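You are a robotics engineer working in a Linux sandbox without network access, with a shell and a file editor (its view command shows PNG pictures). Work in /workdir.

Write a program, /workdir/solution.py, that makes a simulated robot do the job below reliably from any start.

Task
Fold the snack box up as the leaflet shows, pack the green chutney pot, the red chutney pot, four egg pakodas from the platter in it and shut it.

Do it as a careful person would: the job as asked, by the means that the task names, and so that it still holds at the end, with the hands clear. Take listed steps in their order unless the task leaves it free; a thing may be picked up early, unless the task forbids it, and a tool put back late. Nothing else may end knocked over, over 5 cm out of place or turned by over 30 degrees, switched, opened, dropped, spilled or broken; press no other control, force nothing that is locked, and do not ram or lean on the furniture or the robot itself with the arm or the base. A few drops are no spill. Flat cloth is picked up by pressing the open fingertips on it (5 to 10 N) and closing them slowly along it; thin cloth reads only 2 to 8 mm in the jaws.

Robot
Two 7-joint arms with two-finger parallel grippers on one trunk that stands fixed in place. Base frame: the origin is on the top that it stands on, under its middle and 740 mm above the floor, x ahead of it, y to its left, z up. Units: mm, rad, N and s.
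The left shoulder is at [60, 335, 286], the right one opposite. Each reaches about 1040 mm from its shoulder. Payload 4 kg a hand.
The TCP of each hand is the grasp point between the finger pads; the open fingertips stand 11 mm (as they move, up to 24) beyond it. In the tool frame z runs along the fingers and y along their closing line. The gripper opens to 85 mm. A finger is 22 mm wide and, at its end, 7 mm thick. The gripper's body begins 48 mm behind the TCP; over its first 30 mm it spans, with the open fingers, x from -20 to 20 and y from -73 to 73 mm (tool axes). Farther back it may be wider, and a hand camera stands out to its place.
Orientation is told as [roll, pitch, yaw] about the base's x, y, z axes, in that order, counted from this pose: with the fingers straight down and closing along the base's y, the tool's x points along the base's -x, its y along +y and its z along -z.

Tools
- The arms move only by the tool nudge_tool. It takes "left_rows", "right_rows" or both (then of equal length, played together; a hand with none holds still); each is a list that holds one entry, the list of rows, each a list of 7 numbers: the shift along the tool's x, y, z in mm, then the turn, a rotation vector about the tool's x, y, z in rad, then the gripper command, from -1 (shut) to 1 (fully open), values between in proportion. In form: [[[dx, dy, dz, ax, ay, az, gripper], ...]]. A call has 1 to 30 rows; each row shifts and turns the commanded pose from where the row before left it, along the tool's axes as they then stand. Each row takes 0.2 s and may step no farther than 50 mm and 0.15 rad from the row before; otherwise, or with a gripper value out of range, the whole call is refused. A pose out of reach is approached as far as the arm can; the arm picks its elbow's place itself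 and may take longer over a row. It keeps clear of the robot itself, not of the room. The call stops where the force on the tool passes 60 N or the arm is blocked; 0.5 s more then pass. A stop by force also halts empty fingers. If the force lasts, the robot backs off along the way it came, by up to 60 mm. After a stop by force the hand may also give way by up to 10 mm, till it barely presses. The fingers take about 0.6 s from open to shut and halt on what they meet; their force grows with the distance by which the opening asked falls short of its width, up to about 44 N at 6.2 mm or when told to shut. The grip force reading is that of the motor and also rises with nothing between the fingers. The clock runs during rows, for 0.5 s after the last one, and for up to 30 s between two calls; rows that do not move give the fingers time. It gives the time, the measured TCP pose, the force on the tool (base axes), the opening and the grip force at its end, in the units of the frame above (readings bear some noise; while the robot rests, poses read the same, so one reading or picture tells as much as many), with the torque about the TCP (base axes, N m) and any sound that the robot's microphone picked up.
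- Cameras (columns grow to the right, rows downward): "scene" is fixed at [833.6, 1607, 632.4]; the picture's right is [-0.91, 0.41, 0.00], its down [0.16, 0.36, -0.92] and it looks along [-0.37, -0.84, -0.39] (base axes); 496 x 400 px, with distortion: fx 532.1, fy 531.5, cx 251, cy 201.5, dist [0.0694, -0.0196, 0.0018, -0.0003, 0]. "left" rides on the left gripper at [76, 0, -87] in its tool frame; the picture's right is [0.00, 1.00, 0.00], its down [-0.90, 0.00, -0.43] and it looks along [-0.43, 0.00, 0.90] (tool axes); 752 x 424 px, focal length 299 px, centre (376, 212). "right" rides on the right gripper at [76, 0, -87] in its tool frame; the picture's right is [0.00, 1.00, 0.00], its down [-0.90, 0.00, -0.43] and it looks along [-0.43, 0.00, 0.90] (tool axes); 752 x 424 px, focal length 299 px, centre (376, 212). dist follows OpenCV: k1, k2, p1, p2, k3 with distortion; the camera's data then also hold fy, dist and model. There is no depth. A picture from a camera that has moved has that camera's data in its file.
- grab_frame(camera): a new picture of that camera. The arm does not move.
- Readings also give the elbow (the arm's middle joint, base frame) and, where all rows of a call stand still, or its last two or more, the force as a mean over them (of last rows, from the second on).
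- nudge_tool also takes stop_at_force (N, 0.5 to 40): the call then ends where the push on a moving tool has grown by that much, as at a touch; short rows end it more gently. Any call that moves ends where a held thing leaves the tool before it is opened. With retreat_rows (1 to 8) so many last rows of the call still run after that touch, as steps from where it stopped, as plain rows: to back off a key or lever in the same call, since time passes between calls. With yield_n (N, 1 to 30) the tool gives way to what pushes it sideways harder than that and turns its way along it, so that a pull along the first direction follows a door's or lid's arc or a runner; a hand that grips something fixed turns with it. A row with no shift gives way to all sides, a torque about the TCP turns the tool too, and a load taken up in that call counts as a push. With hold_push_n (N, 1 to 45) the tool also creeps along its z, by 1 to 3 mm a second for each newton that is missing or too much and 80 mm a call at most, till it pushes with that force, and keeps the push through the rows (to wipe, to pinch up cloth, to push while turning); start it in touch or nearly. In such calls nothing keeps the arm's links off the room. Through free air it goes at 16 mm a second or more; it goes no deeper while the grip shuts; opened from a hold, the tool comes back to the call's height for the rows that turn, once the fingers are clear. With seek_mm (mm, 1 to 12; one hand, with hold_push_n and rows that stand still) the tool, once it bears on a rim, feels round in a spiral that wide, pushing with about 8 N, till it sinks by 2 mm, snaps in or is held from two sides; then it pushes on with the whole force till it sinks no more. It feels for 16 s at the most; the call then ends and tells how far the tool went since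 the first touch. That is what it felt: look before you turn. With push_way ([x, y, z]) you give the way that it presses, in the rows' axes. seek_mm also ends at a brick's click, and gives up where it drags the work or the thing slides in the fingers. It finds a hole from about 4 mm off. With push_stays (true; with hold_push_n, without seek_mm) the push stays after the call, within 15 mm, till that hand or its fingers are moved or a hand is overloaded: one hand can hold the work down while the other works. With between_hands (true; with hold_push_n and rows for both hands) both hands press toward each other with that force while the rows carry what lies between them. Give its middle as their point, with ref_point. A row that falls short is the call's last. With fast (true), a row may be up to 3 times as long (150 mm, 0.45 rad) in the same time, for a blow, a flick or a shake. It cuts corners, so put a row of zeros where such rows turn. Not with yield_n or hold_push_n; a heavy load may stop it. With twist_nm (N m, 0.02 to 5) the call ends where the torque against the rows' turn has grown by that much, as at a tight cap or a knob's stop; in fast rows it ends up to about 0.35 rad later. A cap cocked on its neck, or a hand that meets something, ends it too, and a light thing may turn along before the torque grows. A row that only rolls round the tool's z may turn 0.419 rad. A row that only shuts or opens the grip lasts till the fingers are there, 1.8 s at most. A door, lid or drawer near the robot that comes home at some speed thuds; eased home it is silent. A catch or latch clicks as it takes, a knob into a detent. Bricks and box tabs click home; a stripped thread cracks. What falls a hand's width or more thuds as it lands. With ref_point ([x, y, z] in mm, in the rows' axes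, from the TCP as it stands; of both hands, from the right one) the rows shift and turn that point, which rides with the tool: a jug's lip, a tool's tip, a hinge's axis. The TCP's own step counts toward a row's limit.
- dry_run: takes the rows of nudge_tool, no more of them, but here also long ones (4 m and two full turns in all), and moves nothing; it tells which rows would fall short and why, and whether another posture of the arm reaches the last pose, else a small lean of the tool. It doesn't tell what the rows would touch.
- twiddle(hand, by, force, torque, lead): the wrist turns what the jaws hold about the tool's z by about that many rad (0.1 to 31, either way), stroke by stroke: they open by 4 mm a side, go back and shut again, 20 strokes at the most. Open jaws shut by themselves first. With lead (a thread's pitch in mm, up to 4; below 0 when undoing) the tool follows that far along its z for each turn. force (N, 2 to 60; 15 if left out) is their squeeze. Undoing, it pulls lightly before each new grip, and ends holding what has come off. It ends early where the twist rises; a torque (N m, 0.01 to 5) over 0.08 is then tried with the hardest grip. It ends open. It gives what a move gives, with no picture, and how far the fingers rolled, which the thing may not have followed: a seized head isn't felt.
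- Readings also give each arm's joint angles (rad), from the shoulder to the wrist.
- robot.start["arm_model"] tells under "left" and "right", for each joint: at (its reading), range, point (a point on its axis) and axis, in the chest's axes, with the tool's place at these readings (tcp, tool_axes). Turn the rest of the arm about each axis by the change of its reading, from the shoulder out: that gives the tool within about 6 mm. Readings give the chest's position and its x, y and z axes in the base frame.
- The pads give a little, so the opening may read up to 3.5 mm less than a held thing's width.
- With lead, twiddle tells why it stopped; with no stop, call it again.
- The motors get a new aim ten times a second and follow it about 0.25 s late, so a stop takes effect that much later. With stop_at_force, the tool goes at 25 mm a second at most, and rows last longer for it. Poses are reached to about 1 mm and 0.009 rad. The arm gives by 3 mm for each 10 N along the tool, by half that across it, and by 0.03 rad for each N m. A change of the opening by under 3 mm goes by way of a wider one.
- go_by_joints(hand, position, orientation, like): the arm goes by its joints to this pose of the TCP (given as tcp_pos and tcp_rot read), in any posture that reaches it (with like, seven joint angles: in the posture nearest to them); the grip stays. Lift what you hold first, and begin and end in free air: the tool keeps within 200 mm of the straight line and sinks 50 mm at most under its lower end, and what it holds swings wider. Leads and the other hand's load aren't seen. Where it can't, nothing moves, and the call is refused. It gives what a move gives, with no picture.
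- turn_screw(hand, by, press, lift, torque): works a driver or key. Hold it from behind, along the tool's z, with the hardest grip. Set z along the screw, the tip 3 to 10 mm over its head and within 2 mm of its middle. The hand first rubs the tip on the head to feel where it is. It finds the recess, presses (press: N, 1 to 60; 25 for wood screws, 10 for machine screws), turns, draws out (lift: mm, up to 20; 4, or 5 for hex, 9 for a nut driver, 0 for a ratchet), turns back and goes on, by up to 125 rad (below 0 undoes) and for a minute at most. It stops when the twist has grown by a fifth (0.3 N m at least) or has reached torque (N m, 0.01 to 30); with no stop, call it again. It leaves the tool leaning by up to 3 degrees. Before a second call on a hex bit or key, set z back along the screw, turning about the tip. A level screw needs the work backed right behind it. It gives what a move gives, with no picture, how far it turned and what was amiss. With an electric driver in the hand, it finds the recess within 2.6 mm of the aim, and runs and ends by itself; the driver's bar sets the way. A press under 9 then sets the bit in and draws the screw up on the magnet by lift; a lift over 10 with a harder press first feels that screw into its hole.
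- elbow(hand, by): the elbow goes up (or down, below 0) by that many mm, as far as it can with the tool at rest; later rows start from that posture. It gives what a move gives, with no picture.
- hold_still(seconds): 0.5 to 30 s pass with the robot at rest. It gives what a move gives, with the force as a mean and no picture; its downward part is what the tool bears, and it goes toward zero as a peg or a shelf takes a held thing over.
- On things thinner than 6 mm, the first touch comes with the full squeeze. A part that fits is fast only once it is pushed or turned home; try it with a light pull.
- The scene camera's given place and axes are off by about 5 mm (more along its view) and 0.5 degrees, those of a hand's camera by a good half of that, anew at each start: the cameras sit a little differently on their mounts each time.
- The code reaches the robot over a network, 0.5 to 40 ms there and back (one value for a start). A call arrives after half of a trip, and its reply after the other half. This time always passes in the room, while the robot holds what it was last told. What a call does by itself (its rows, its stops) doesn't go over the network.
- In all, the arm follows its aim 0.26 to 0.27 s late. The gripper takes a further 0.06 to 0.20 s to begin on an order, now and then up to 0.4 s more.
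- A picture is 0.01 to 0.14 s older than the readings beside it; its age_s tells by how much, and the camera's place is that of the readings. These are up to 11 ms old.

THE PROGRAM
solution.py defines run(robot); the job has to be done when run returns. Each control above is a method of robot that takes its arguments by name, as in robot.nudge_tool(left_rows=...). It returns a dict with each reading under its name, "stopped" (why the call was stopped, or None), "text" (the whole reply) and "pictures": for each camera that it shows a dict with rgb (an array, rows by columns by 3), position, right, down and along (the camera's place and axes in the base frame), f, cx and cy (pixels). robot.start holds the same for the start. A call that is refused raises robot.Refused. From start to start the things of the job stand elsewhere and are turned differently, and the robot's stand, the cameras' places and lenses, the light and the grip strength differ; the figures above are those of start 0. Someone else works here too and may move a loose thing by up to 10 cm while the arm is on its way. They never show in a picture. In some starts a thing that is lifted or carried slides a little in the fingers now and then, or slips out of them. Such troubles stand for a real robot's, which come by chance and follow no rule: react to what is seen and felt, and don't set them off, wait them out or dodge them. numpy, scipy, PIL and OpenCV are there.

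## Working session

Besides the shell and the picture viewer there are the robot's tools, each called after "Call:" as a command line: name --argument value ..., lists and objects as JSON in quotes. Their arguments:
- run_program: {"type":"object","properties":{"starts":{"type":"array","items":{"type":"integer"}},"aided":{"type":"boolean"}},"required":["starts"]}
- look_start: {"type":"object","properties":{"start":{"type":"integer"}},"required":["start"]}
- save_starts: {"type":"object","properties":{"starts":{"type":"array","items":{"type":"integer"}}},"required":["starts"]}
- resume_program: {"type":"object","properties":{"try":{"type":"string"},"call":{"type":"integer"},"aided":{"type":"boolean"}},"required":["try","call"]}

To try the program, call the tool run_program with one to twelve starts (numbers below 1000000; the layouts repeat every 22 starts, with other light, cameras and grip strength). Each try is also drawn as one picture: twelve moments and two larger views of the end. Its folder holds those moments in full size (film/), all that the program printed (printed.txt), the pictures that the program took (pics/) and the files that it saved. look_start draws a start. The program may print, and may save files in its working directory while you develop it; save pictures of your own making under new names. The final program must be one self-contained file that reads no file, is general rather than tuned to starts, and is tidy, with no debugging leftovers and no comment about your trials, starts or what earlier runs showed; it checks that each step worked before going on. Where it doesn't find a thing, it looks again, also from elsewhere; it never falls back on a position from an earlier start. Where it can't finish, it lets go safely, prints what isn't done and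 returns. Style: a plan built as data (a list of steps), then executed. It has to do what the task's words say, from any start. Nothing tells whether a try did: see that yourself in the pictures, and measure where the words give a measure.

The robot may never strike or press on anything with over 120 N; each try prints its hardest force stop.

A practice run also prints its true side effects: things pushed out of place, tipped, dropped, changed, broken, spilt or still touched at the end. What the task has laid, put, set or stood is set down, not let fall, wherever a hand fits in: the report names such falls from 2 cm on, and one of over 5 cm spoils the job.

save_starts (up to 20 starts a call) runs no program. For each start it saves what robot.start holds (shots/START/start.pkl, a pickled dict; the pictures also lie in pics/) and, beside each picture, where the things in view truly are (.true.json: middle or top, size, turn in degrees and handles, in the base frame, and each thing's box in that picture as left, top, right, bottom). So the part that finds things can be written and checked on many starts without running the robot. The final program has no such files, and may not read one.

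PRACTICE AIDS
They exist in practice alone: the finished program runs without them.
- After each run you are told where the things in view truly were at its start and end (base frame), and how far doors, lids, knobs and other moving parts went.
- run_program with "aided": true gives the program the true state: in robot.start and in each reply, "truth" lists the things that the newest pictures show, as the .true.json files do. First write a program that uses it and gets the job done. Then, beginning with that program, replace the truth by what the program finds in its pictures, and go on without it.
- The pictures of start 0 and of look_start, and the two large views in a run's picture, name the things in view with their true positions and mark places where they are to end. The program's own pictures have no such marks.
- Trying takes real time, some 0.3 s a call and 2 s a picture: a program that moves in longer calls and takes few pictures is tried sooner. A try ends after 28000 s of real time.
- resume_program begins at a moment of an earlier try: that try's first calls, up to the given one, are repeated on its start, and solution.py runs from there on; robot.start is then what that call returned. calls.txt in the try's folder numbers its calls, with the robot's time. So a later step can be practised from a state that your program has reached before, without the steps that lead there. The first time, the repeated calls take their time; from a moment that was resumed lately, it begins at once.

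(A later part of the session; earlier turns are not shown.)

View /workdir/dev/v.png

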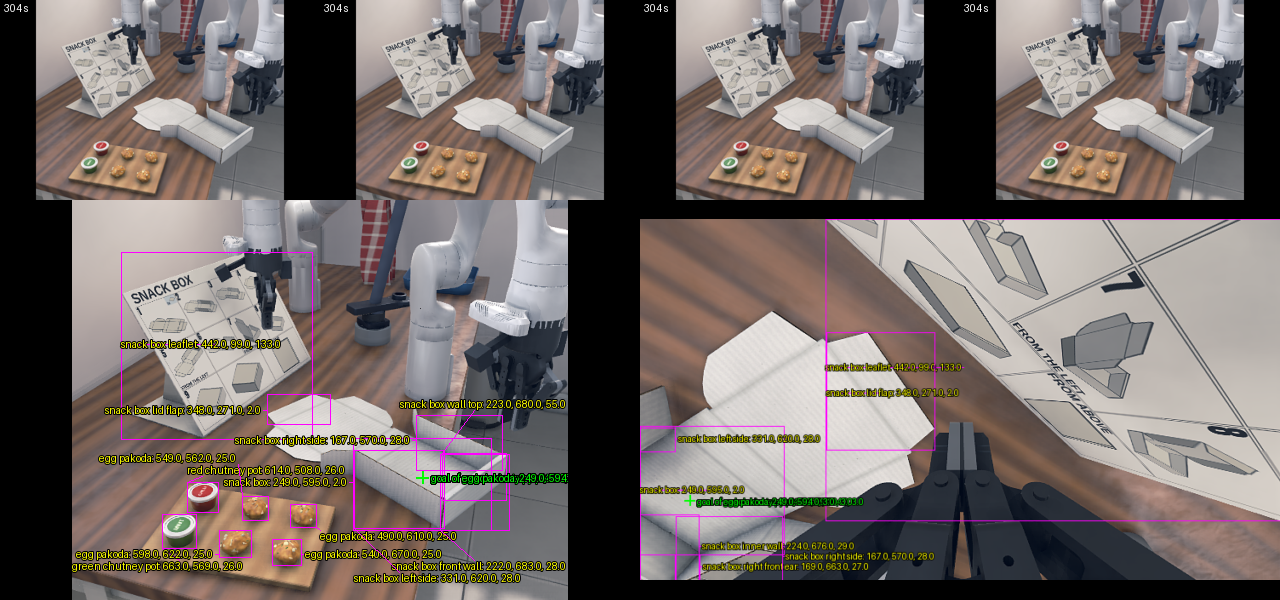

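```bash
cd /workdir; ls; ls dev dev/parts; wc -l dev/parts/*.py dev/*.py; cat solution.py
```

```text
dev
pics
runs
shots
solution.py
start0
dev:
__pycache__
aid.py
angles.py
base.py
blank.png
box.png
kin.py
leaf0.png
leaf1.png
leaf2.png
leaf3.png
leaf4.png
leaf5.png
lib.py
log.sh
ov.py
parts
s1.py
s2.py
s3.py
scenes0.png
scenes1.png
sheet.png
sheet.py
showlog.py
t1.py
t2.py
t3.py
top0.png
top1.png
v.png

dev/parts:
a_model.py
b_strokes.py
c_motion.py
d_slide.py
e_job.py
  330 dev/parts/a_model.py
  273 dev/parts/b_strokes.py
  162 dev/parts/c_motion.py
  123 dev/parts/d_slide.py
  184 dev/parts/e_job.py
   97 dev/aid.py
    9 dev/angles.py
  112 dev/base.py
   36 dev/kin.py
   26 dev/lib.py
   21 dev/ov.py
   17 dev/s1.py
   17 dev/s2.py
   27 dev/s3.py
   17 dev/sheet.py
   15 dev/showlog.py
   29 dev/t1.py
   27 dev/t2.py
    4 dev/t3.py
 1526 total
exec(open('/workdir/dev/aid.py').read())
def run(robot):
    j,spy=start_job(robot,8); restore(j,'039_start8',145); a=j.arms; spy.quiet=1
    j.angles['right back ear']=-43
    a.settle(); a.follow({'left':[shifted(a.tool('left'),60*UP)]})
    S=[fold_stroke(n,j.angles,125,'lid',p) for n,p in (('left wing',(-20,0,20)),('right wing',(-20,0,20)),('lid flap',(-40,0,40)))]
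    j.move_for(S); print(flat_place(j.box))
    j.travel(j.make_way('right',a.tool('right')[None]) or {'left':shifted(a.tool('left'),100*UP)})
    look(j,'slid'); print([x['name'] for x in spy.seen])
```

```bash
cd /workdir; cat dev/parts/a_model.py
```

```text
"""Folds the snack box, packs two chutney pots and four pakodas in it and shuts it.

Lengths are in mm and angles in degrees unless a name says otherwise. The box frame has its origin under the
middle of the box's floor, u toward the front wall, v toward the right wall and z up.
"""
import re
from dataclasses import dataclass, field, replace
from itertools import groupby, product

import cv2
import numpy as np
from scipy import ndimage, optimize, sparse
from scipy.sparse import csgraph
from scipy.spatial import ConvexHull
from scipy.spatial.transform import Rotation

HANDS = ('left', 'right')
U, V, UP = np.eye(3)


class Trouble(Exception):
    """A step could not be done."""


def other(hand):
    return 'right' if hand == 'left' else 'left'


def sin(deg):
    return np.sin(np.radians(deg))


def cos(deg):
    return np.cos(np.radians(deg))


def unit(vector):
    return np.asarray(vector, float) / np.linalg.norm(vector, axis=-1, keepdims=True)


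def level(azimuth):
    return np.array([cos(azimuth), sin(azimuth), 0.0])


def wrap(deg):
    return (deg + 180) % 360 - 180


def turn(axis, deg):
    return Rotation.from_rotvec(np.radians(deg) * unit(axis)).as_matrix()


def tool_axes(z, x):
    """The tool's axes with the fingers along z and the camera as near to the side x as can be."""
    z = unit(z)
    x = unit(x - z * (z @ x))
    return np.column_stack([x, np.cross(z, x), z])


def pose(position, axes=np.eye(3)):
    matrix = np.eye(4)
    matrix[:3, :3], matrix[:3, 3] = axes, position
    return matrix


def flat_pose(x, y, heading):
    """Poses on the table; the arguments may be arrays of one shape."""
    zero = np.zeros(np.shape(heading))
    rows = [cos(heading), -sin(heading), zero, x, sin(heading), cos(heading), zero, y, zero, zero, zero + 1, zero,
            zero, zero, zero, zero + 1]
    return np.stack(rows, -1).reshape(*zero.shape, 4, 4)


def flat_place(matrix):
    return np.array([matrix[0, 3], matrix[1, 3], heading_of(matrix)])


def heading_of(matrix):
    return np.degrees(np.arctan2(matrix[1, 0], matrix[0, 0]))


def shifted(matrix, shift):
    return pose(shift) @ matrix


def carry(matrix, points):
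    """Points [..., n, 3] given in the frames matrix [..., 4, 4], told in the outer frame."""
    return points @ np.swapaxes(matrix[..., :3, :3], -1, -2) + matrix[..., None, :3, 3]


# ---------------------------------------------------------------- the blank

CARD = 3.2


@dataclass(frozen=True)
class Panel:
    parent: str
    hinge: np.ndarray       # middle of the crease, on the flat blank
    out: np.ndarray         # the way from the crease across the panel
    width: float
    outline: np.ndarray     # corners at half the card's thickness


def make_panels():
    def panel(parent, hinge, out, outline):
        outline = np.array([[u, v, CARD / 2] for u, v in outline])
        hinge = np.array([*hinge, CARD / 2])
        return Panel(parent, hinge, out, ((outline - hinge) @ out).max(), outline)

    def strip(parent, start, end, half_start, half_end):
        corners = [(start, -half_start), (end, -half_end), (end, half_end), (start, half_start)]
        return panel(parent, (start, 0), np.sign(end - start) * U, corners)

    panels = {'floor': strip('', -91.4, 91.4, 86.5, 86.5),
              'front wall': strip('floor', 91.4, 144.5, 86.5, 86.5),
              'wall top': strip('front wall', 144.5, 151.3, 82.5, 82.5),
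              'inner wall': strip('wall top', 151.3, 201, 82, 80.5),
              'back wall': strip('floor', -91.4, -145, 86.5, 86.5),
              'lid': strip('back wall', -145, -317, 81.5, 81.5),
              'lid flap': strip('lid', -317, -362, 75, 66)}
    wall = [(-88, 86.5), (88, 86.5), (88, 139.5), (-88, 139.5)]
    ear = [(88, 88.5), (147, 88.5), (147, 128), (128, 137.5), (88, 137.5)]
    wing = [(-151, 81.5), (-155, 95), (-165, 108), (-180, 119), (-200, 126.5), (-293, 126.5), (-310, 81.5)]
    for side, sv in (('left', -1), ('right', 1)):
        panels[f'{side} wall'] = panel('floor', (0, 86.5 * sv), sv * V, [(u, v * sv) for u, v in wall])
        panels[f'{side} wing'] = panel('lid', (-246, 81.5 * sv), sv * V, [(u, v * sv) for u, v in wing])
        for end, su in (('front', 1), ('back', -1)):
            corners = [(u * su, v * sv) for u, v in ear]
            panels[f'{side} {end} ear'] = panel(f'{side} wall', (88 * su, 113 * sv), su * U, corners)
    return panels


PANELS = make_panels()


def panel_frames(angles):
    """For each panel, the move that takes it from the flat blank to where the crease angles put it."""
    frames = {'floor': np.eye(4)}
    for name, panel in PANELS.items():
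        if panel.parent:
            axes = turn(np.cross(panel.out, UP), angles.get(name, 0))
            frames[name] = frames[panel.parent] @ pose(panel.hinge - axes @ panel.hinge, axes)
    return frames


def family(name):
    """A panel and all that hang on it."""
    return {name}.union(*(family(child) for child, panel in PANELS.items() if panel.parent == name))


def card_gap(centres, radii, angles, skip=()):
    """The least gap between spheres [..., n] in the box frame and the panels that stand off the table."""
    gap = np.full(centres.shape[:-2], 99.0)
    for name, frame in panel_frames(angles).items():
        outline = PANELS[name].outline
        if name not in skip and carry(frame, outline)[:, 2].max() > 8:
            local = carry(np.linalg.inv(frame), centres)
            distance = np.linalg.norm(local - np.clip(local, outline.min(0), outline.max(0)), axis=-1)
            gap = np.minimum(gap, (distance - radii).min(-1) - CARD / 2)
    return gap


def card_points(angles, names=PANELS, step=22):
    """Points along the edges and the middle lines of panels, in the box frame."""
    points, frames = [], panel_frames(angles)
    for name in names:
        corners = carry(frames[name], PANELS[name].outline)
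        lines = list(zip(corners, np.roll(corners, -1, 0)))
        if PANELS[name].width > 100:
            lines += [(corners[0], corners[2]), (corners[1], corners[3])]
        points += [np.linspace(start, end, int(np.linalg.norm(end - start) / step) + 1, endpoint=False)
                   for start, end in lines]
    return np.vstack(points)


# ---------------------------------------------------------------- the robot

SHOULDER = {'left': np.array([60.0, 330, 286]), 'right': np.array([60.0, -330, 286])}
JOINT_SIGNS = {'left': np.array([-1, 1, 1, 1, 1, 1, 1]), 'right': np.array([1, 1, -1, 1, -1, 1, -1])}
ELBOW_SWIVEL = {'left': 0.0, 'right': 0.0}     # how far each arm keeps its elbow from the top
UPPER_ARM, FOREARM, WRIST = 420.8, 314.4, 309.5
FULL_OPENING = 85.0
FINGER_HALF_WIDTH, FINGER_THICKNESS = 11.0, 7.0
GIVE_ALONG, GIVE_ACROSS = 0.3, 0.62     # mm that the fingertip gives for each newton
HALF_TURN = np.diag([-1.0, -1, 1])
ARM_RADII = np.array([58.0, 58, 62, 52, 52])
HAND_RADII = np.array([11.0, 13, 18, 22, 20] * 2 + [42, 42, 30, 22, 48, 46, 58])
STAND = np.array([[x, y, z, r] for x, y, z, r in
                  [(0, 0, 25, 52), (42, 0, 60, 36), (-60, 0, 60, 42), (-130, 0, 860, 85)]
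                  + [(-0.22 * z, 0, z, 38) for z in range(120, 800, 60)]
                  + [(60, y, z, 50) for y in (-330, 330) for z in (20, 70, 120, 170)]
                  + [(60, y, z, 66) for y in (-330, 330) for z in (230, 286)]], float)


def fingertip(opening):
    """How far the fingertips stand beyond the TCP."""
    return np.sqrt(57.06 ** 2 - (opening / 2 - 6.5) ** 2) - 33.36


def hand_spheres(opening):
    """Centres, in the tool frame, of the spheres of HAND_RADII: fingers, body, camera and wrist."""
    half, tip = opening / 2, fingertip(opening)
    finger = [(half + 3, tip - 11), (half + 6, tip - 32), (half + 17, tip - 52), (40 + half / 4, -66),
              (half / 2 + 8, -38)]
    return np.array([(0, side * y, z) for side in (-1, 1) for y, z in finger]
                    + [(0, 0, -85), (0, 0, -125), (78, 0, -97), (48, 0, -122), (0, 0, -178), (0, 0, -240),
                       (0, 0, -WRIST)], float)


def yaw_pitch(yaw, pitch):
    cy, sy, cp, sp = np.cos(yaw), np.sin(yaw), np.cos(pitch), np.sin(pitch)
    rows = [cy * cp, -sy, cy * sp, sy * cp, cy, sy * sp, -sp, 0 * sp, cp]
    return np.stack(rows, -1).reshape(*np.shape(yaw), 3, 3)


def arm_plane(hand, swing, rise):
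    """Axes with z from the shoulder to the wrist and the elbow toward -x."""
    return yaw_pitch(swing, np.pi / 2 - rise) @ turn(UP, ELBOW_SWIVEL[hand])


def elbow_angles(span):
    """The angles (rad) that the upper arm and the forearm make with the line from shoulder to wrist."""
    span = np.clip(span, 120, UPPER_ARM + FOREARM - 0.1)
    return (np.arccos((span ** 2 + UPPER_ARM ** 2 - FOREARM ** 2) / (2 * span * UPPER_ARM)),
            np.arccos((span ** 2 + FOREARM ** 2 - UPPER_ARM ** 2) / (2 * span * FOREARM)))


def posture_for(hand, tool):
    """The wrist's swing, rise and span from the shoulder and its three joint angles (rad, mm) at the tool poses,
    and the room in mm that is left to the arm's limits."""
    wrist = tool[..., :3, 3] - WRIST * tool[..., :3, 2] - SHOULDER[hand]
    span, out = np.linalg.norm(wrist, axis=-1), np.linalg.norm(wrist[..., :2], axis=-1)
    swing, rise = np.arctan2(wrist[..., 1], wrist[..., 0]), np.arctan2(wrist[..., 2], out)
    forearm = arm_plane(hand, swing, rise) @ yaw_pitch(0 * span, elbow_angles(span)[1])
    rest = np.swapaxes(forearm, -1, -2) @ tool[..., :3, :3] @ HALF_TURN
    twist = np.arctan2(rest[..., 1, 2], rest[..., 0, 2])
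    bend = np.arccos(np.clip(rest[..., 2, 2], -1, 1))
    roll = np.arctan2(rest[..., 2, 1], -rest[..., 2, 0])
    spare = np.min([2.9 - abs(swing), 2.5 - abs(twist), bend - 0.15, 2.0 - bend, 2.9 - abs(roll)], 0)
    room = np.min([span - 250, 726 - span, out - 200, 150 * spare], 0)
    return np.stack([swing, rise, span, twist, bend, roll], -1), room


def tool_for(hand, posture):
    swing, rise, span, twist, bend, roll = np.moveaxis(posture, -1, 0)
    plane = arm_plane(hand, swing, rise)
    forearm = plane @ yaw_pitch(0 * span, elbow_angles(span)[1])
    axes = forearm @ yaw_pitch(twist, bend) @ yaw_pitch(roll, 0 * roll) @ HALF_TURN
    tool = np.zeros((*np.shape(swing), 4, 4))
    tool[..., :3, :3], tool[..., 3, 3] = axes, 1
    tool[..., :3, 3] = SHOULDER[hand] + span[..., None] * plane[..., 2] + WRIST * axes[..., 2]
    return tool


def arm_spheres(hand, posture):
    """Centres of the spheres of ARM_RADII, along the upper arm and the forearm."""
    plane, span = arm_plane(hand, posture[..., 0], posture[..., 1]), posture[..., 2:3]
    angle = elbow_angles(span)[0]
    elbow = UPPER_ARM * (np.cos(angle) * plane[..., 2] - np.sin(angle) * plane[..., 0])
    forearm = span * plane[..., 2] - elbow
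    return SHOULDER[hand] + np.stack([0.36 * elbow, 0.68 * elbow, elbow, elbow + 0.35 * forearm,
                                      elbow + 0.68 * forearm], -2)


def sphere_gap(first, first_radii, second, second_radii):
    """The least gap between two sets of spheres [..., n, 3] and [..., m, 3]."""
    squares = ((first ** 2).sum(-1)[..., :, None] + (second ** 2).sum(-1)[..., None, :]
               - 2 * first @ np.swapaxes(second, -1, -2))
    return (np.sqrt(np.maximum(squares, 0)) - np.reshape(first_radii, (-1, 1)) - second_radii).min((-1, -2))


# ---------------------------------------------------------------- the things around the box

PLATTER = np.array([82.5, 125.0, 12.0])     # half width, half length, height
FOOD_HEIGHT = 27.0
LEAFLET = np.array([210.0, 96.5, 265.0])    # half length, half depth, height; its face leans back by 30 degrees
MAP_SPAN, MAP_STEP = 1200, 4
HEADROOM = 745.0                            # shelves may hang this low on the leaflet's side of the table


@dataclass
class Room:
    leaflet: np.ndarray
    platter: np.ndarray
    table: np.ndarray           # half planes that bound a part of the table known to be there
    maps: tuple = field(default=None, init=False)

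    def loose_gap(self, centres, radii):
        """The least gap between spheres and the leaflet or the platter with its food."""
        x, y, z = np.moveaxis(carry(np.linalg.inv(self.leaflet), centres), -1, 0)
        face = z * sin(30) - (y + LEAFLET[1]) * cos(30)
        section = np.max([face, y - LEAFLET[1], z - LEAFLET[2]], 0)
        ends = abs(x) - LEAFLET[0]
        leaflet = np.where((section > 0) & (ends > 0), np.hypot(section, ends), np.maximum(section, ends))
        beyond = abs(carry(np.linalg.inv(self.platter), centres)) - PLATTER - FOOD_HEIGHT * UP
        platter = np.linalg.norm(np.maximum(beyond, 0), axis=-1) + np.minimum(beyond.max(-1), 0)
        return (np.minimum(leaflet, platter) - radii).min(-1)

    def freedom(self, hand, tool, spheres):
        """The room, in mm, that an arm has at these tool poses, and the centres of all its spheres."""
        posture, room = posture_for(hand, tool)
        grip, arm = carry(tool, spheres), arm_spheres(hand, posture)
        whole, radii = np.concatenate([grip, arm], -2), np.r_[HAND_RADII, ARM_RADII]
        depth = carry(np.linalg.inv(self.leaflet), arm)[..., 1]
        overhead = np.maximum(HEADROOM - ARM_RADII - arm[..., 2], -200 - depth).min(-1)
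        room = np.min([room, overhead, self.loose_gap(whole, radii) - 8,
                       sphere_gap(grip, HAND_RADII, STAND[:, :3], STAND[:, 3]) - 10], 0)
        return room, whole

    def on_table(self, points):
        """How far the outermost of the points lies inside the known table."""
        return -(points[..., :2] @ self.table[:, :2].T + self.table[:, 2]).max((-1, -2))

    def card_room(self, places, flat, raised):
        """The least gap that points of the card have to the things on the table, with the box at each of some
        places. Card that lies flat can pass under the robot's stand."""
        if self.maps is None:
            axis = np.arange(-MAP_SPAN, MAP_SPAN + 1, MAP_STEP)
            spots = np.stack(np.meshgrid(axis, axis, [0.0], indexing='ij'), -1)
            loose = self.loose_gap(spots, 0)
            feet = STAND[STAND[:, 2] < 200]
            stand = (np.linalg.norm(spots[..., :2] - feet[:, :2], axis=-1) - feet[:, 3]).min(-1)
            self.maps = loose, np.minimum(loose, stand)
        gaps = []
        for points, clearance in zip((flat, raised), self.maps):
            cells = np.rint(carry(places, points)[..., :2] / MAP_STEP)
            cells = np.clip(cells.astype(int) + MAP_SPAN // MAP_STEP, 0, len(clearance) - 1)
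            gaps.append(clearance[cells[..., 0], cells[..., 1]].min(-1, initial=99))
        return np.minimum(*gaps)
```

```bash
cd /workdir; cat dev/parts/b_strokes.py
```

```text
# ---------------------------------------------------------------- strokes: hand paths in the box frame

STRUT_FORCE = 17.0      # push along a flat flap that lets friction lift its edge
HOLD_OPENING, PINCH_OPENING = 50.0, 32.0
HOVER = 72.0            # fingertip height that clears the standing walls


def leaning(lean, azimuth, camera):
    """Tool axes with the wrist leant toward an azimuth and the camera toward the way given."""
    return tool_axes(-cos(lean) * UP - sin(lean) * level(azimuth), camera)


def tip_reach(axes, way, opening=0.0):
    """How far the corners of the fingertips stand out from their middle along a way."""
    return FINGER_HALF_WIDTH * abs(axes[:, 0] @ way) + (opening / 2 + FINGER_THICKNESS) * abs(axes[:, 1] @ way)


def tip_pose(tip, axes, opening=0.0):
    """The tool pose that puts the middle of the fingertips at a point."""
    return pose(tip - fingertip(opening) * axes[:, 2], axes)


def give(axes, force):
    """How far beyond the fingertip's place the aim has to lie for it to push with a force."""
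    along = axes[:, 2] * (axes[:, 2] @ force)
    return GIVE_ALONG * along + GIVE_ACROSS * (force - along)


def corner_path(panel, along, axes, corners):
    """Poses that lead the shut fingers' inner lower corner through (distance from the crease, height) pairs."""
    origin = panel.hinge * [1, 1, 0] + along * np.cross(panel.out, UP)
    offset = tip_reach(axes, panel.out) * panel.out + tip_reach(axes, UP) * UP
    return np.array([tip_pose(origin + d * panel.out + z * UP + offset, axes) for d, z in corners])


def lifting_corners(width, until, force=STRUT_FORCE, step=4.0):
    """The fingers come down beside a flat flap, bear on its edge and take it up by friction."""
    corners = [(width + 7, 30), (width + 7, 10), (width + 7, -1), (width + 2, -2), (width - 0.3 * force, -3.5)]
    for angle in np.arange(0, until + 0.1, step):
        corners.append(((width - GIVE_ACROSS * force) * cos(angle),
                        (width - GIVE_ALONG * force) * sin(angle) - 0.18 * force * cos(angle)))
    return corners


def face_corner(radius, angle):
    """A point on the outer face of a flap that stands at an angle."""
    return radius * cos(angle) + CARD / 2 * sin(angle), CARD / 2 + radius * sin(angle) - CARD / 2 * cos(angle)


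def folding_corners(width, start, until):
    """Lifts a flap if it lies flat, bends it over by its outer face to an angle and lets it spring back."""
    radius = width - 12
    if start < 30:
        corners = lifting_corners(width, 48)
        corners += [(width * cos(angle) - 4, height * radius) for angle, height in ((58, 0.82), (68, 0.86), (79, 0.93))]
    else:
        outside = width * cos(min(start, 90)) + 14
        corners = [(outside, width + 8), (outside, 0.6 * width * sin(start)), (6, 0.9 * radius)]
    corners += [face_corner(radius, angle) for angle in np.linspace(90, until, 9)]
    corners += [face_corner(radius, angle) for angle in np.linspace(until, 75, 5)[1:]]
    return corners + [(radius * cos(75) + 8, HOVER)]


def front_corners():
    """Lifts the inner wall a little, then leads the whole front flap up by it and starts the crease at its top.
    The inner wall's own crease must stay the fresher of the two, or the tabs end too high to lock."""
    panel = PANELS['inner wall']
    corners = lifting_corners(panel.width, 44) + [(44, 24), (56, 18), (56, 2), (46, 2)]
    for angles in [(4, 6, 28), (11, 8, 34), (20, 10, 38)] + [(wall, 10, 42) for wall in range(31, 92, 12)] + [
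            (91, top, 44) for top in (24, 38, 52, 60)]:
        frame = panel_frames(dict(zip(('front wall', 'wall top', 'inner wall'), angles)))['inner wall']
        u, _, z = carry(frame, (panel.hinge * U + panel.width * U)[None])[0] - panel.hinge * U
        slope = max(sum(angles), 90)
        corners.append((u - 14 * cos(slope) - 4 * sin(slope), z - 14 * sin(slope)))
    return corners + [(u - panel.hinge[0], z) for u, z in ((58, 70), (85, 80), (115, 82), (140, 85), (145, 110))]


@dataclass
class Choices:
    """Ways to do one hand's part of a stroke."""
    paths: np.ndarray       # [way, moment, 4, 4]
    openings: np.ndarray    # [moment]
    costs: np.ndarray
    along: np.ndarray = None
    keys: np.ndarray = field(init=False)
    spheres: np.ndarray = field(init=False)

    def __post_init__(self):
        moments = np.unique(np.linspace(0, len(self.openings) - 1, 10).round().astype(int))
        self.keys = self.paths[:, moments]
        self.spheres = np.array([hand_spheres(opening) for opening in self.openings[moments]])

    def only(self, keep):
        return Choices(self.paths[keep], self.openings, self.costs[keep],
                       None if self.along is None else self.along[keep])

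    def clear_of(self, states, skip=()):
        """The ways that keep the hand off the standing panels."""
        centres = carry(self.keys, self.spheres)
        gap = np.min([card_gap(centres, HAND_RADII, angles, skip).min(-1) for angles in states], 0)
        return self.only((gap > 3) & ((centres[..., 10:, 2] - HAND_RADII[10:]).min((-1, -2)) > 12))


def flap_choices(name, corners, places):
    """The shut fingers work on a flap with their narrow side; the hand may lean along the crease only."""
    panel = PANELS[name]
    crease = np.cross(panel.out, UP)
    paths, costs, spots = [], [], []
    for along, lean, side in product(places, (0, -12, 12, -24, 24, -34, 34), (1, -1)):
        axes = tool_axes(-cos(lean) * UP - sin(lean) * crease, side * panel.out)
        paths.append(corner_path(panel, along, axes, corners))
        costs.append(0.15 * abs(lean) + 0.03 * abs(along))
        spots.append(panel.hinge @ crease + along)
    return Choices(np.array(paths), np.zeros(len(corners)), np.array(costs), np.array(spots))


def ear_choices(name, angles, until, upright):
    """The fingers pinch an ear and turn it in. They keep its wall at the angle upright meanwhile, since the
    ear's lower edge would jam on the card below if the wall leant inward."""
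    wall, start = PANELS[name].parent, angles.get(name, 0)
    su, sv = np.sign(PANELS[name].hinge[:2])
    #           wall angle, ear angle, rise, opening
    moments = [(angles[wall], start, rise, opening) for rise, opening in ((40, 36), (15, 36), (0, 36), (0, 36), (0, 0),
                                                                          (0, 0), (0, 0))]
    moments += [(upright, angle, 0, 0) for angle in np.linspace(start, until, int(until - start) // 8 + 2)]
    moments += [(upright, until - 25, 0, 0), (89, until - 50, 0, 0), (89, 80, 0, 0), (89, 80, 0, 24), (89, 80, 12, 24),
                (89, 80, 42, 24)]
    frames = [shifted(panel_frames({wall: tilt, name: angle})[name], rise * UP) for tilt, angle, rise, _ in moments]
    paths, costs = [], []
    for lean, side in product((0, -12, 12, -24, 24), (1, -1)):
        axes = tool_axes(-cos(lean) * sv * V - sin(lean) * U, side * U)
        paths.append(frames @ tip_pose([122 * su, 128 * sv, CARD / 2] + 12 * axes[:, 2], axes))
        costs.append(0.25 * abs(lean))
    return Choices(np.array(paths), np.array([moment[3] for moment in moments], float), np.array(costs))


def roll_choices():
    """The inner finger takes the front wall upright and rolls the inner wall down over the ears, while the outer
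    one backs the front wall. Tilted inward, the fingers lift the tabs over the floor as they shut."""
    #          u and z of the inner fingertip, opening, tilt
    moments = [(150, 72, 42, 0), (130, 72, 42, 0), (110, 73, 42, 0), (90, 73, 42, 0), (74, 70, 42, 0), (64, 64, 42, 0),
               (59, 56, 42, 0), (55, 46, 42, 3), (54, 35, 44, 6), (55, 26, 44, 9), (58, 18, 44, 12), (62, 14, 44, 15),
               (62, 14, 44, 15), (62, 14, 44, 15), (68, 16, 35, 15), (75, 19, 27, 15), (83, 21, 19, 15), (92, 24, 0, 15),
               (92, 24, 0, 15), (92, 24, 0, 15)]
    paths, costs = [], []
    for v, lean, side in product((0, -25, 25, -48, 48), (0, -12, 12, -24, 24), (1, -1)):
        axes = tool_axes(-cos(lean) * UP - sin(lean) * V, side * V)
        paths.append([tip_pose([u, v, z + tip_reach(axes, UP)] + turn(-V, tilt) @ U * opening / 2,
                               turn(-V, tilt) @ axes, opening) for u, z, opening, tilt in moments])
        costs.append(0.2 * abs(lean) + 0.03 * abs(v))
    return Choices(np.array(paths), np.array([moment[2] for moment in moments], float), np.array(costs))


def sliding_grips(angles, depth):
    """Ways to pinch one of the standing walls from above, to slide the box by it."""
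    spots = [([u, 86.5 * sv, 54.6], U) for side, sv in (('left', -1), ('right', 1)) for u in (-42, 42)
             if angles.get(f'{side} wall', 0) > 80]
    if angles.get('wall top', 0) > 80:
        spots += [([88, v, 56.5], V) for v in (-40, 40)]
    paths, costs = [], []
    for (spot, along), lean, side in product(spots, (0, -24, 24), (1, -1)):
        axes = tool_axes(-cos(lean) * UP - sin(lean) * along, side * along)
        paths.append([tip_pose(spot + rise * UP + depth * axes[:, 2], axes) for rise in (depth + 18, 0)])
        costs.append(0.15 * abs(lean))
    ways = Choices(np.array(paths), np.array([PINCH_OPENING] * 2), np.array(costs))
    return ways.clear_of([angles], {'left wall', 'right wall', *family('front wall')})


def holding_choices(name='floor'):
    """Both fingertips press a panel on the table."""
    outline = PANELS[name].outline
    middle, half = outline.mean(0), np.ptp(outline, axis=0) / 2
    stances = [leaning(0, 0, level(camera)) for camera in range(0, 360, 45)]
    stances += [leaning(lean, azimuth, side * level(azimuth))
                for lean, azimuth, side in product((15, 28), range(0, 360, 30), (1, -1))]
    paths, costs = [], []
    for du, dv, axes in product((-54, -27, 0, 27, 54), (-50, -25, 0, 25, 50), stances):
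        if all(abs(d) + tip_reach(axes, way, HOLD_OPENING) < half @ way - 9 for d, way in ((du, U), (dv, V))):
            tip = middle + [du, dv, CARD / 2 + tip_reach(axes, UP)]
            paths.append([tip_pose(tip, axes, HOLD_OPENING)])
            costs.append(0.15 * np.degrees(np.arccos(min(1, -axes[2, 2]))))
    return Choices(np.array(paths), np.array([HOLD_OPENING]), np.array(costs))


# ---------------------------------------------------------------- who does a stroke, and how

ENOUGH_ROOM = 22.0
BODY_RADII = np.r_[HAND_RADII, ARM_RADII]


@dataclass
class Pick:
    score: float
    room: float
    hand: str
    work: int
    hold: int = None


class Stroke:
    """One hand's work on the box, with the other hand holding a panel down if one is named."""

    def __init__(self, work, hold=None, force=0.0, line=None, peak=None, dwell=0.0, hands=HANDS, rest=None,
                 sweep=np.zeros((0, 3)), support=PANELS['floor'].outline * 0.7):
        """sweep are points of the card that need free room, support those that need the table under them."""
        self.work, self.hold, self.force, self.peak, self.dwell, self.hands = work, hold, force, peak, dwell, hands
        self.sweep, self.support = sweep, support
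        if hold:
            self.shared = slice(rest, None)
            worker = carry(self.work.keys, self.work.spheres)[:, self.shared, 3:]
            holder = carry(self.hold.keys, self.hold.spheres)[:, 0, 3:]
            radii = HAND_RADII[3:]
            self.apart = np.array([sphere_gap(way.reshape(-1, 3), np.tile(radii, len(way)), holder, radii)
                                   for way in worker]) - 8
            self.costs = self.work.costs[:, None] + self.hold.costs
            if line is not None:
                tips = carry(hold.keys[:, 0], fingertip(hold.openings[0]) * UP[None])[:, 0]
                offset = abs(self.work.along[:, None] - tips @ line)
                self.apart = np.where(offset < 32, self.apart, -99)
                self.costs = self.costs + 0.15 * offset

    def card_room(self, room, places):
        return np.minimum(room.card_room(places, self.sweep[:0], self.sweep) - 4,
                          room.on_table(carry(places, self.support)))

    def promise(self, room, places):
        """A quick upper bound on the score at many places, from the wrists' reach alone."""
        def reach(hand, ways):
            wrists = ways.keys[..., :3, 3] - WRIST * ways.keys[..., :3, 2]
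            shoulders = carry(np.linalg.inv(places), SHOULDER[hand][None])[:, 0]
            spans = np.sqrt((wrists ** 2).sum(-1)[..., None] - 2 * wrists @ shoulders.T + (shoulders ** 2).sum(-1))
            free = np.minimum(np.minimum(spans - 250, 726 - spans).min(1), ENOUGH_ROOM)
            return (free - ways.costs[:, None]).max(0, initial=-999)

        scores = [reach(hand, self.work) + (reach(other(hand), self.hold) - ENOUGH_ROOM if self.hold else 0)
                  for hand in self.hands]
        return np.max(scores, 0) + 3 * np.minimum(self.card_room(room, places), 0)

    def best(self, room, place, extra=None, beat=-np.inf):
        """The best choice of hands and stances with the box at a place, if its score beats the one given.
        extra(hand, tools) adds a cost for getting to the first poses."""
        found = None
        if self.card_room(room, place) < 0:
            return None
        for hand in self.hands:
            tools = place @ self.work.keys
            free, body = room.freedom(hand, tools, self.work.spheres)
            free = np.minimum(free.min(-1), ENOUGH_ROOM)
            costs = extra(hand, tools[:, 0]) if extra else 0 * free
            if (free - self.work.costs - costs).max(initial=-np.inf) <= beat:
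                continue
            if self.hold is None:
                scores = free - self.work.costs - costs
                work = int(scores.argmax())
                found, beat = Pick(scores[work], free[work], hand, work), scores[work]
                continue
            tools = place @ self.hold.keys
            hold_free, hold_body = room.freedom(other(hand), tools, self.hold.spheres)
            costs = self.costs + costs[:, None] + (extra(other(hand), tools[:, 0]) if extra else 0)
            free = np.minimum(np.minimum(free[:, None], hold_free[:, 0]), self.apart)
            scores = free - costs + 3 * np.minimum(free, 0)
            order = np.argsort(-scores, axis=None)[:400]
            for work, hold in zip(*np.unravel_index(order, scores.shape)):
                if scores[work, hold] <= beat:
                    break
                gap = min(free[work, hold],
                          sphere_gap(body[work, self.shared], BODY_RADII, hold_body[hold], BODY_RADII).min() - 8)
                score = gap - costs[work, hold] + 3 * min(gap, 0)
                if score > beat:
                    found, beat = Pick(score, gap, hand, work, hold), score
        return found
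```

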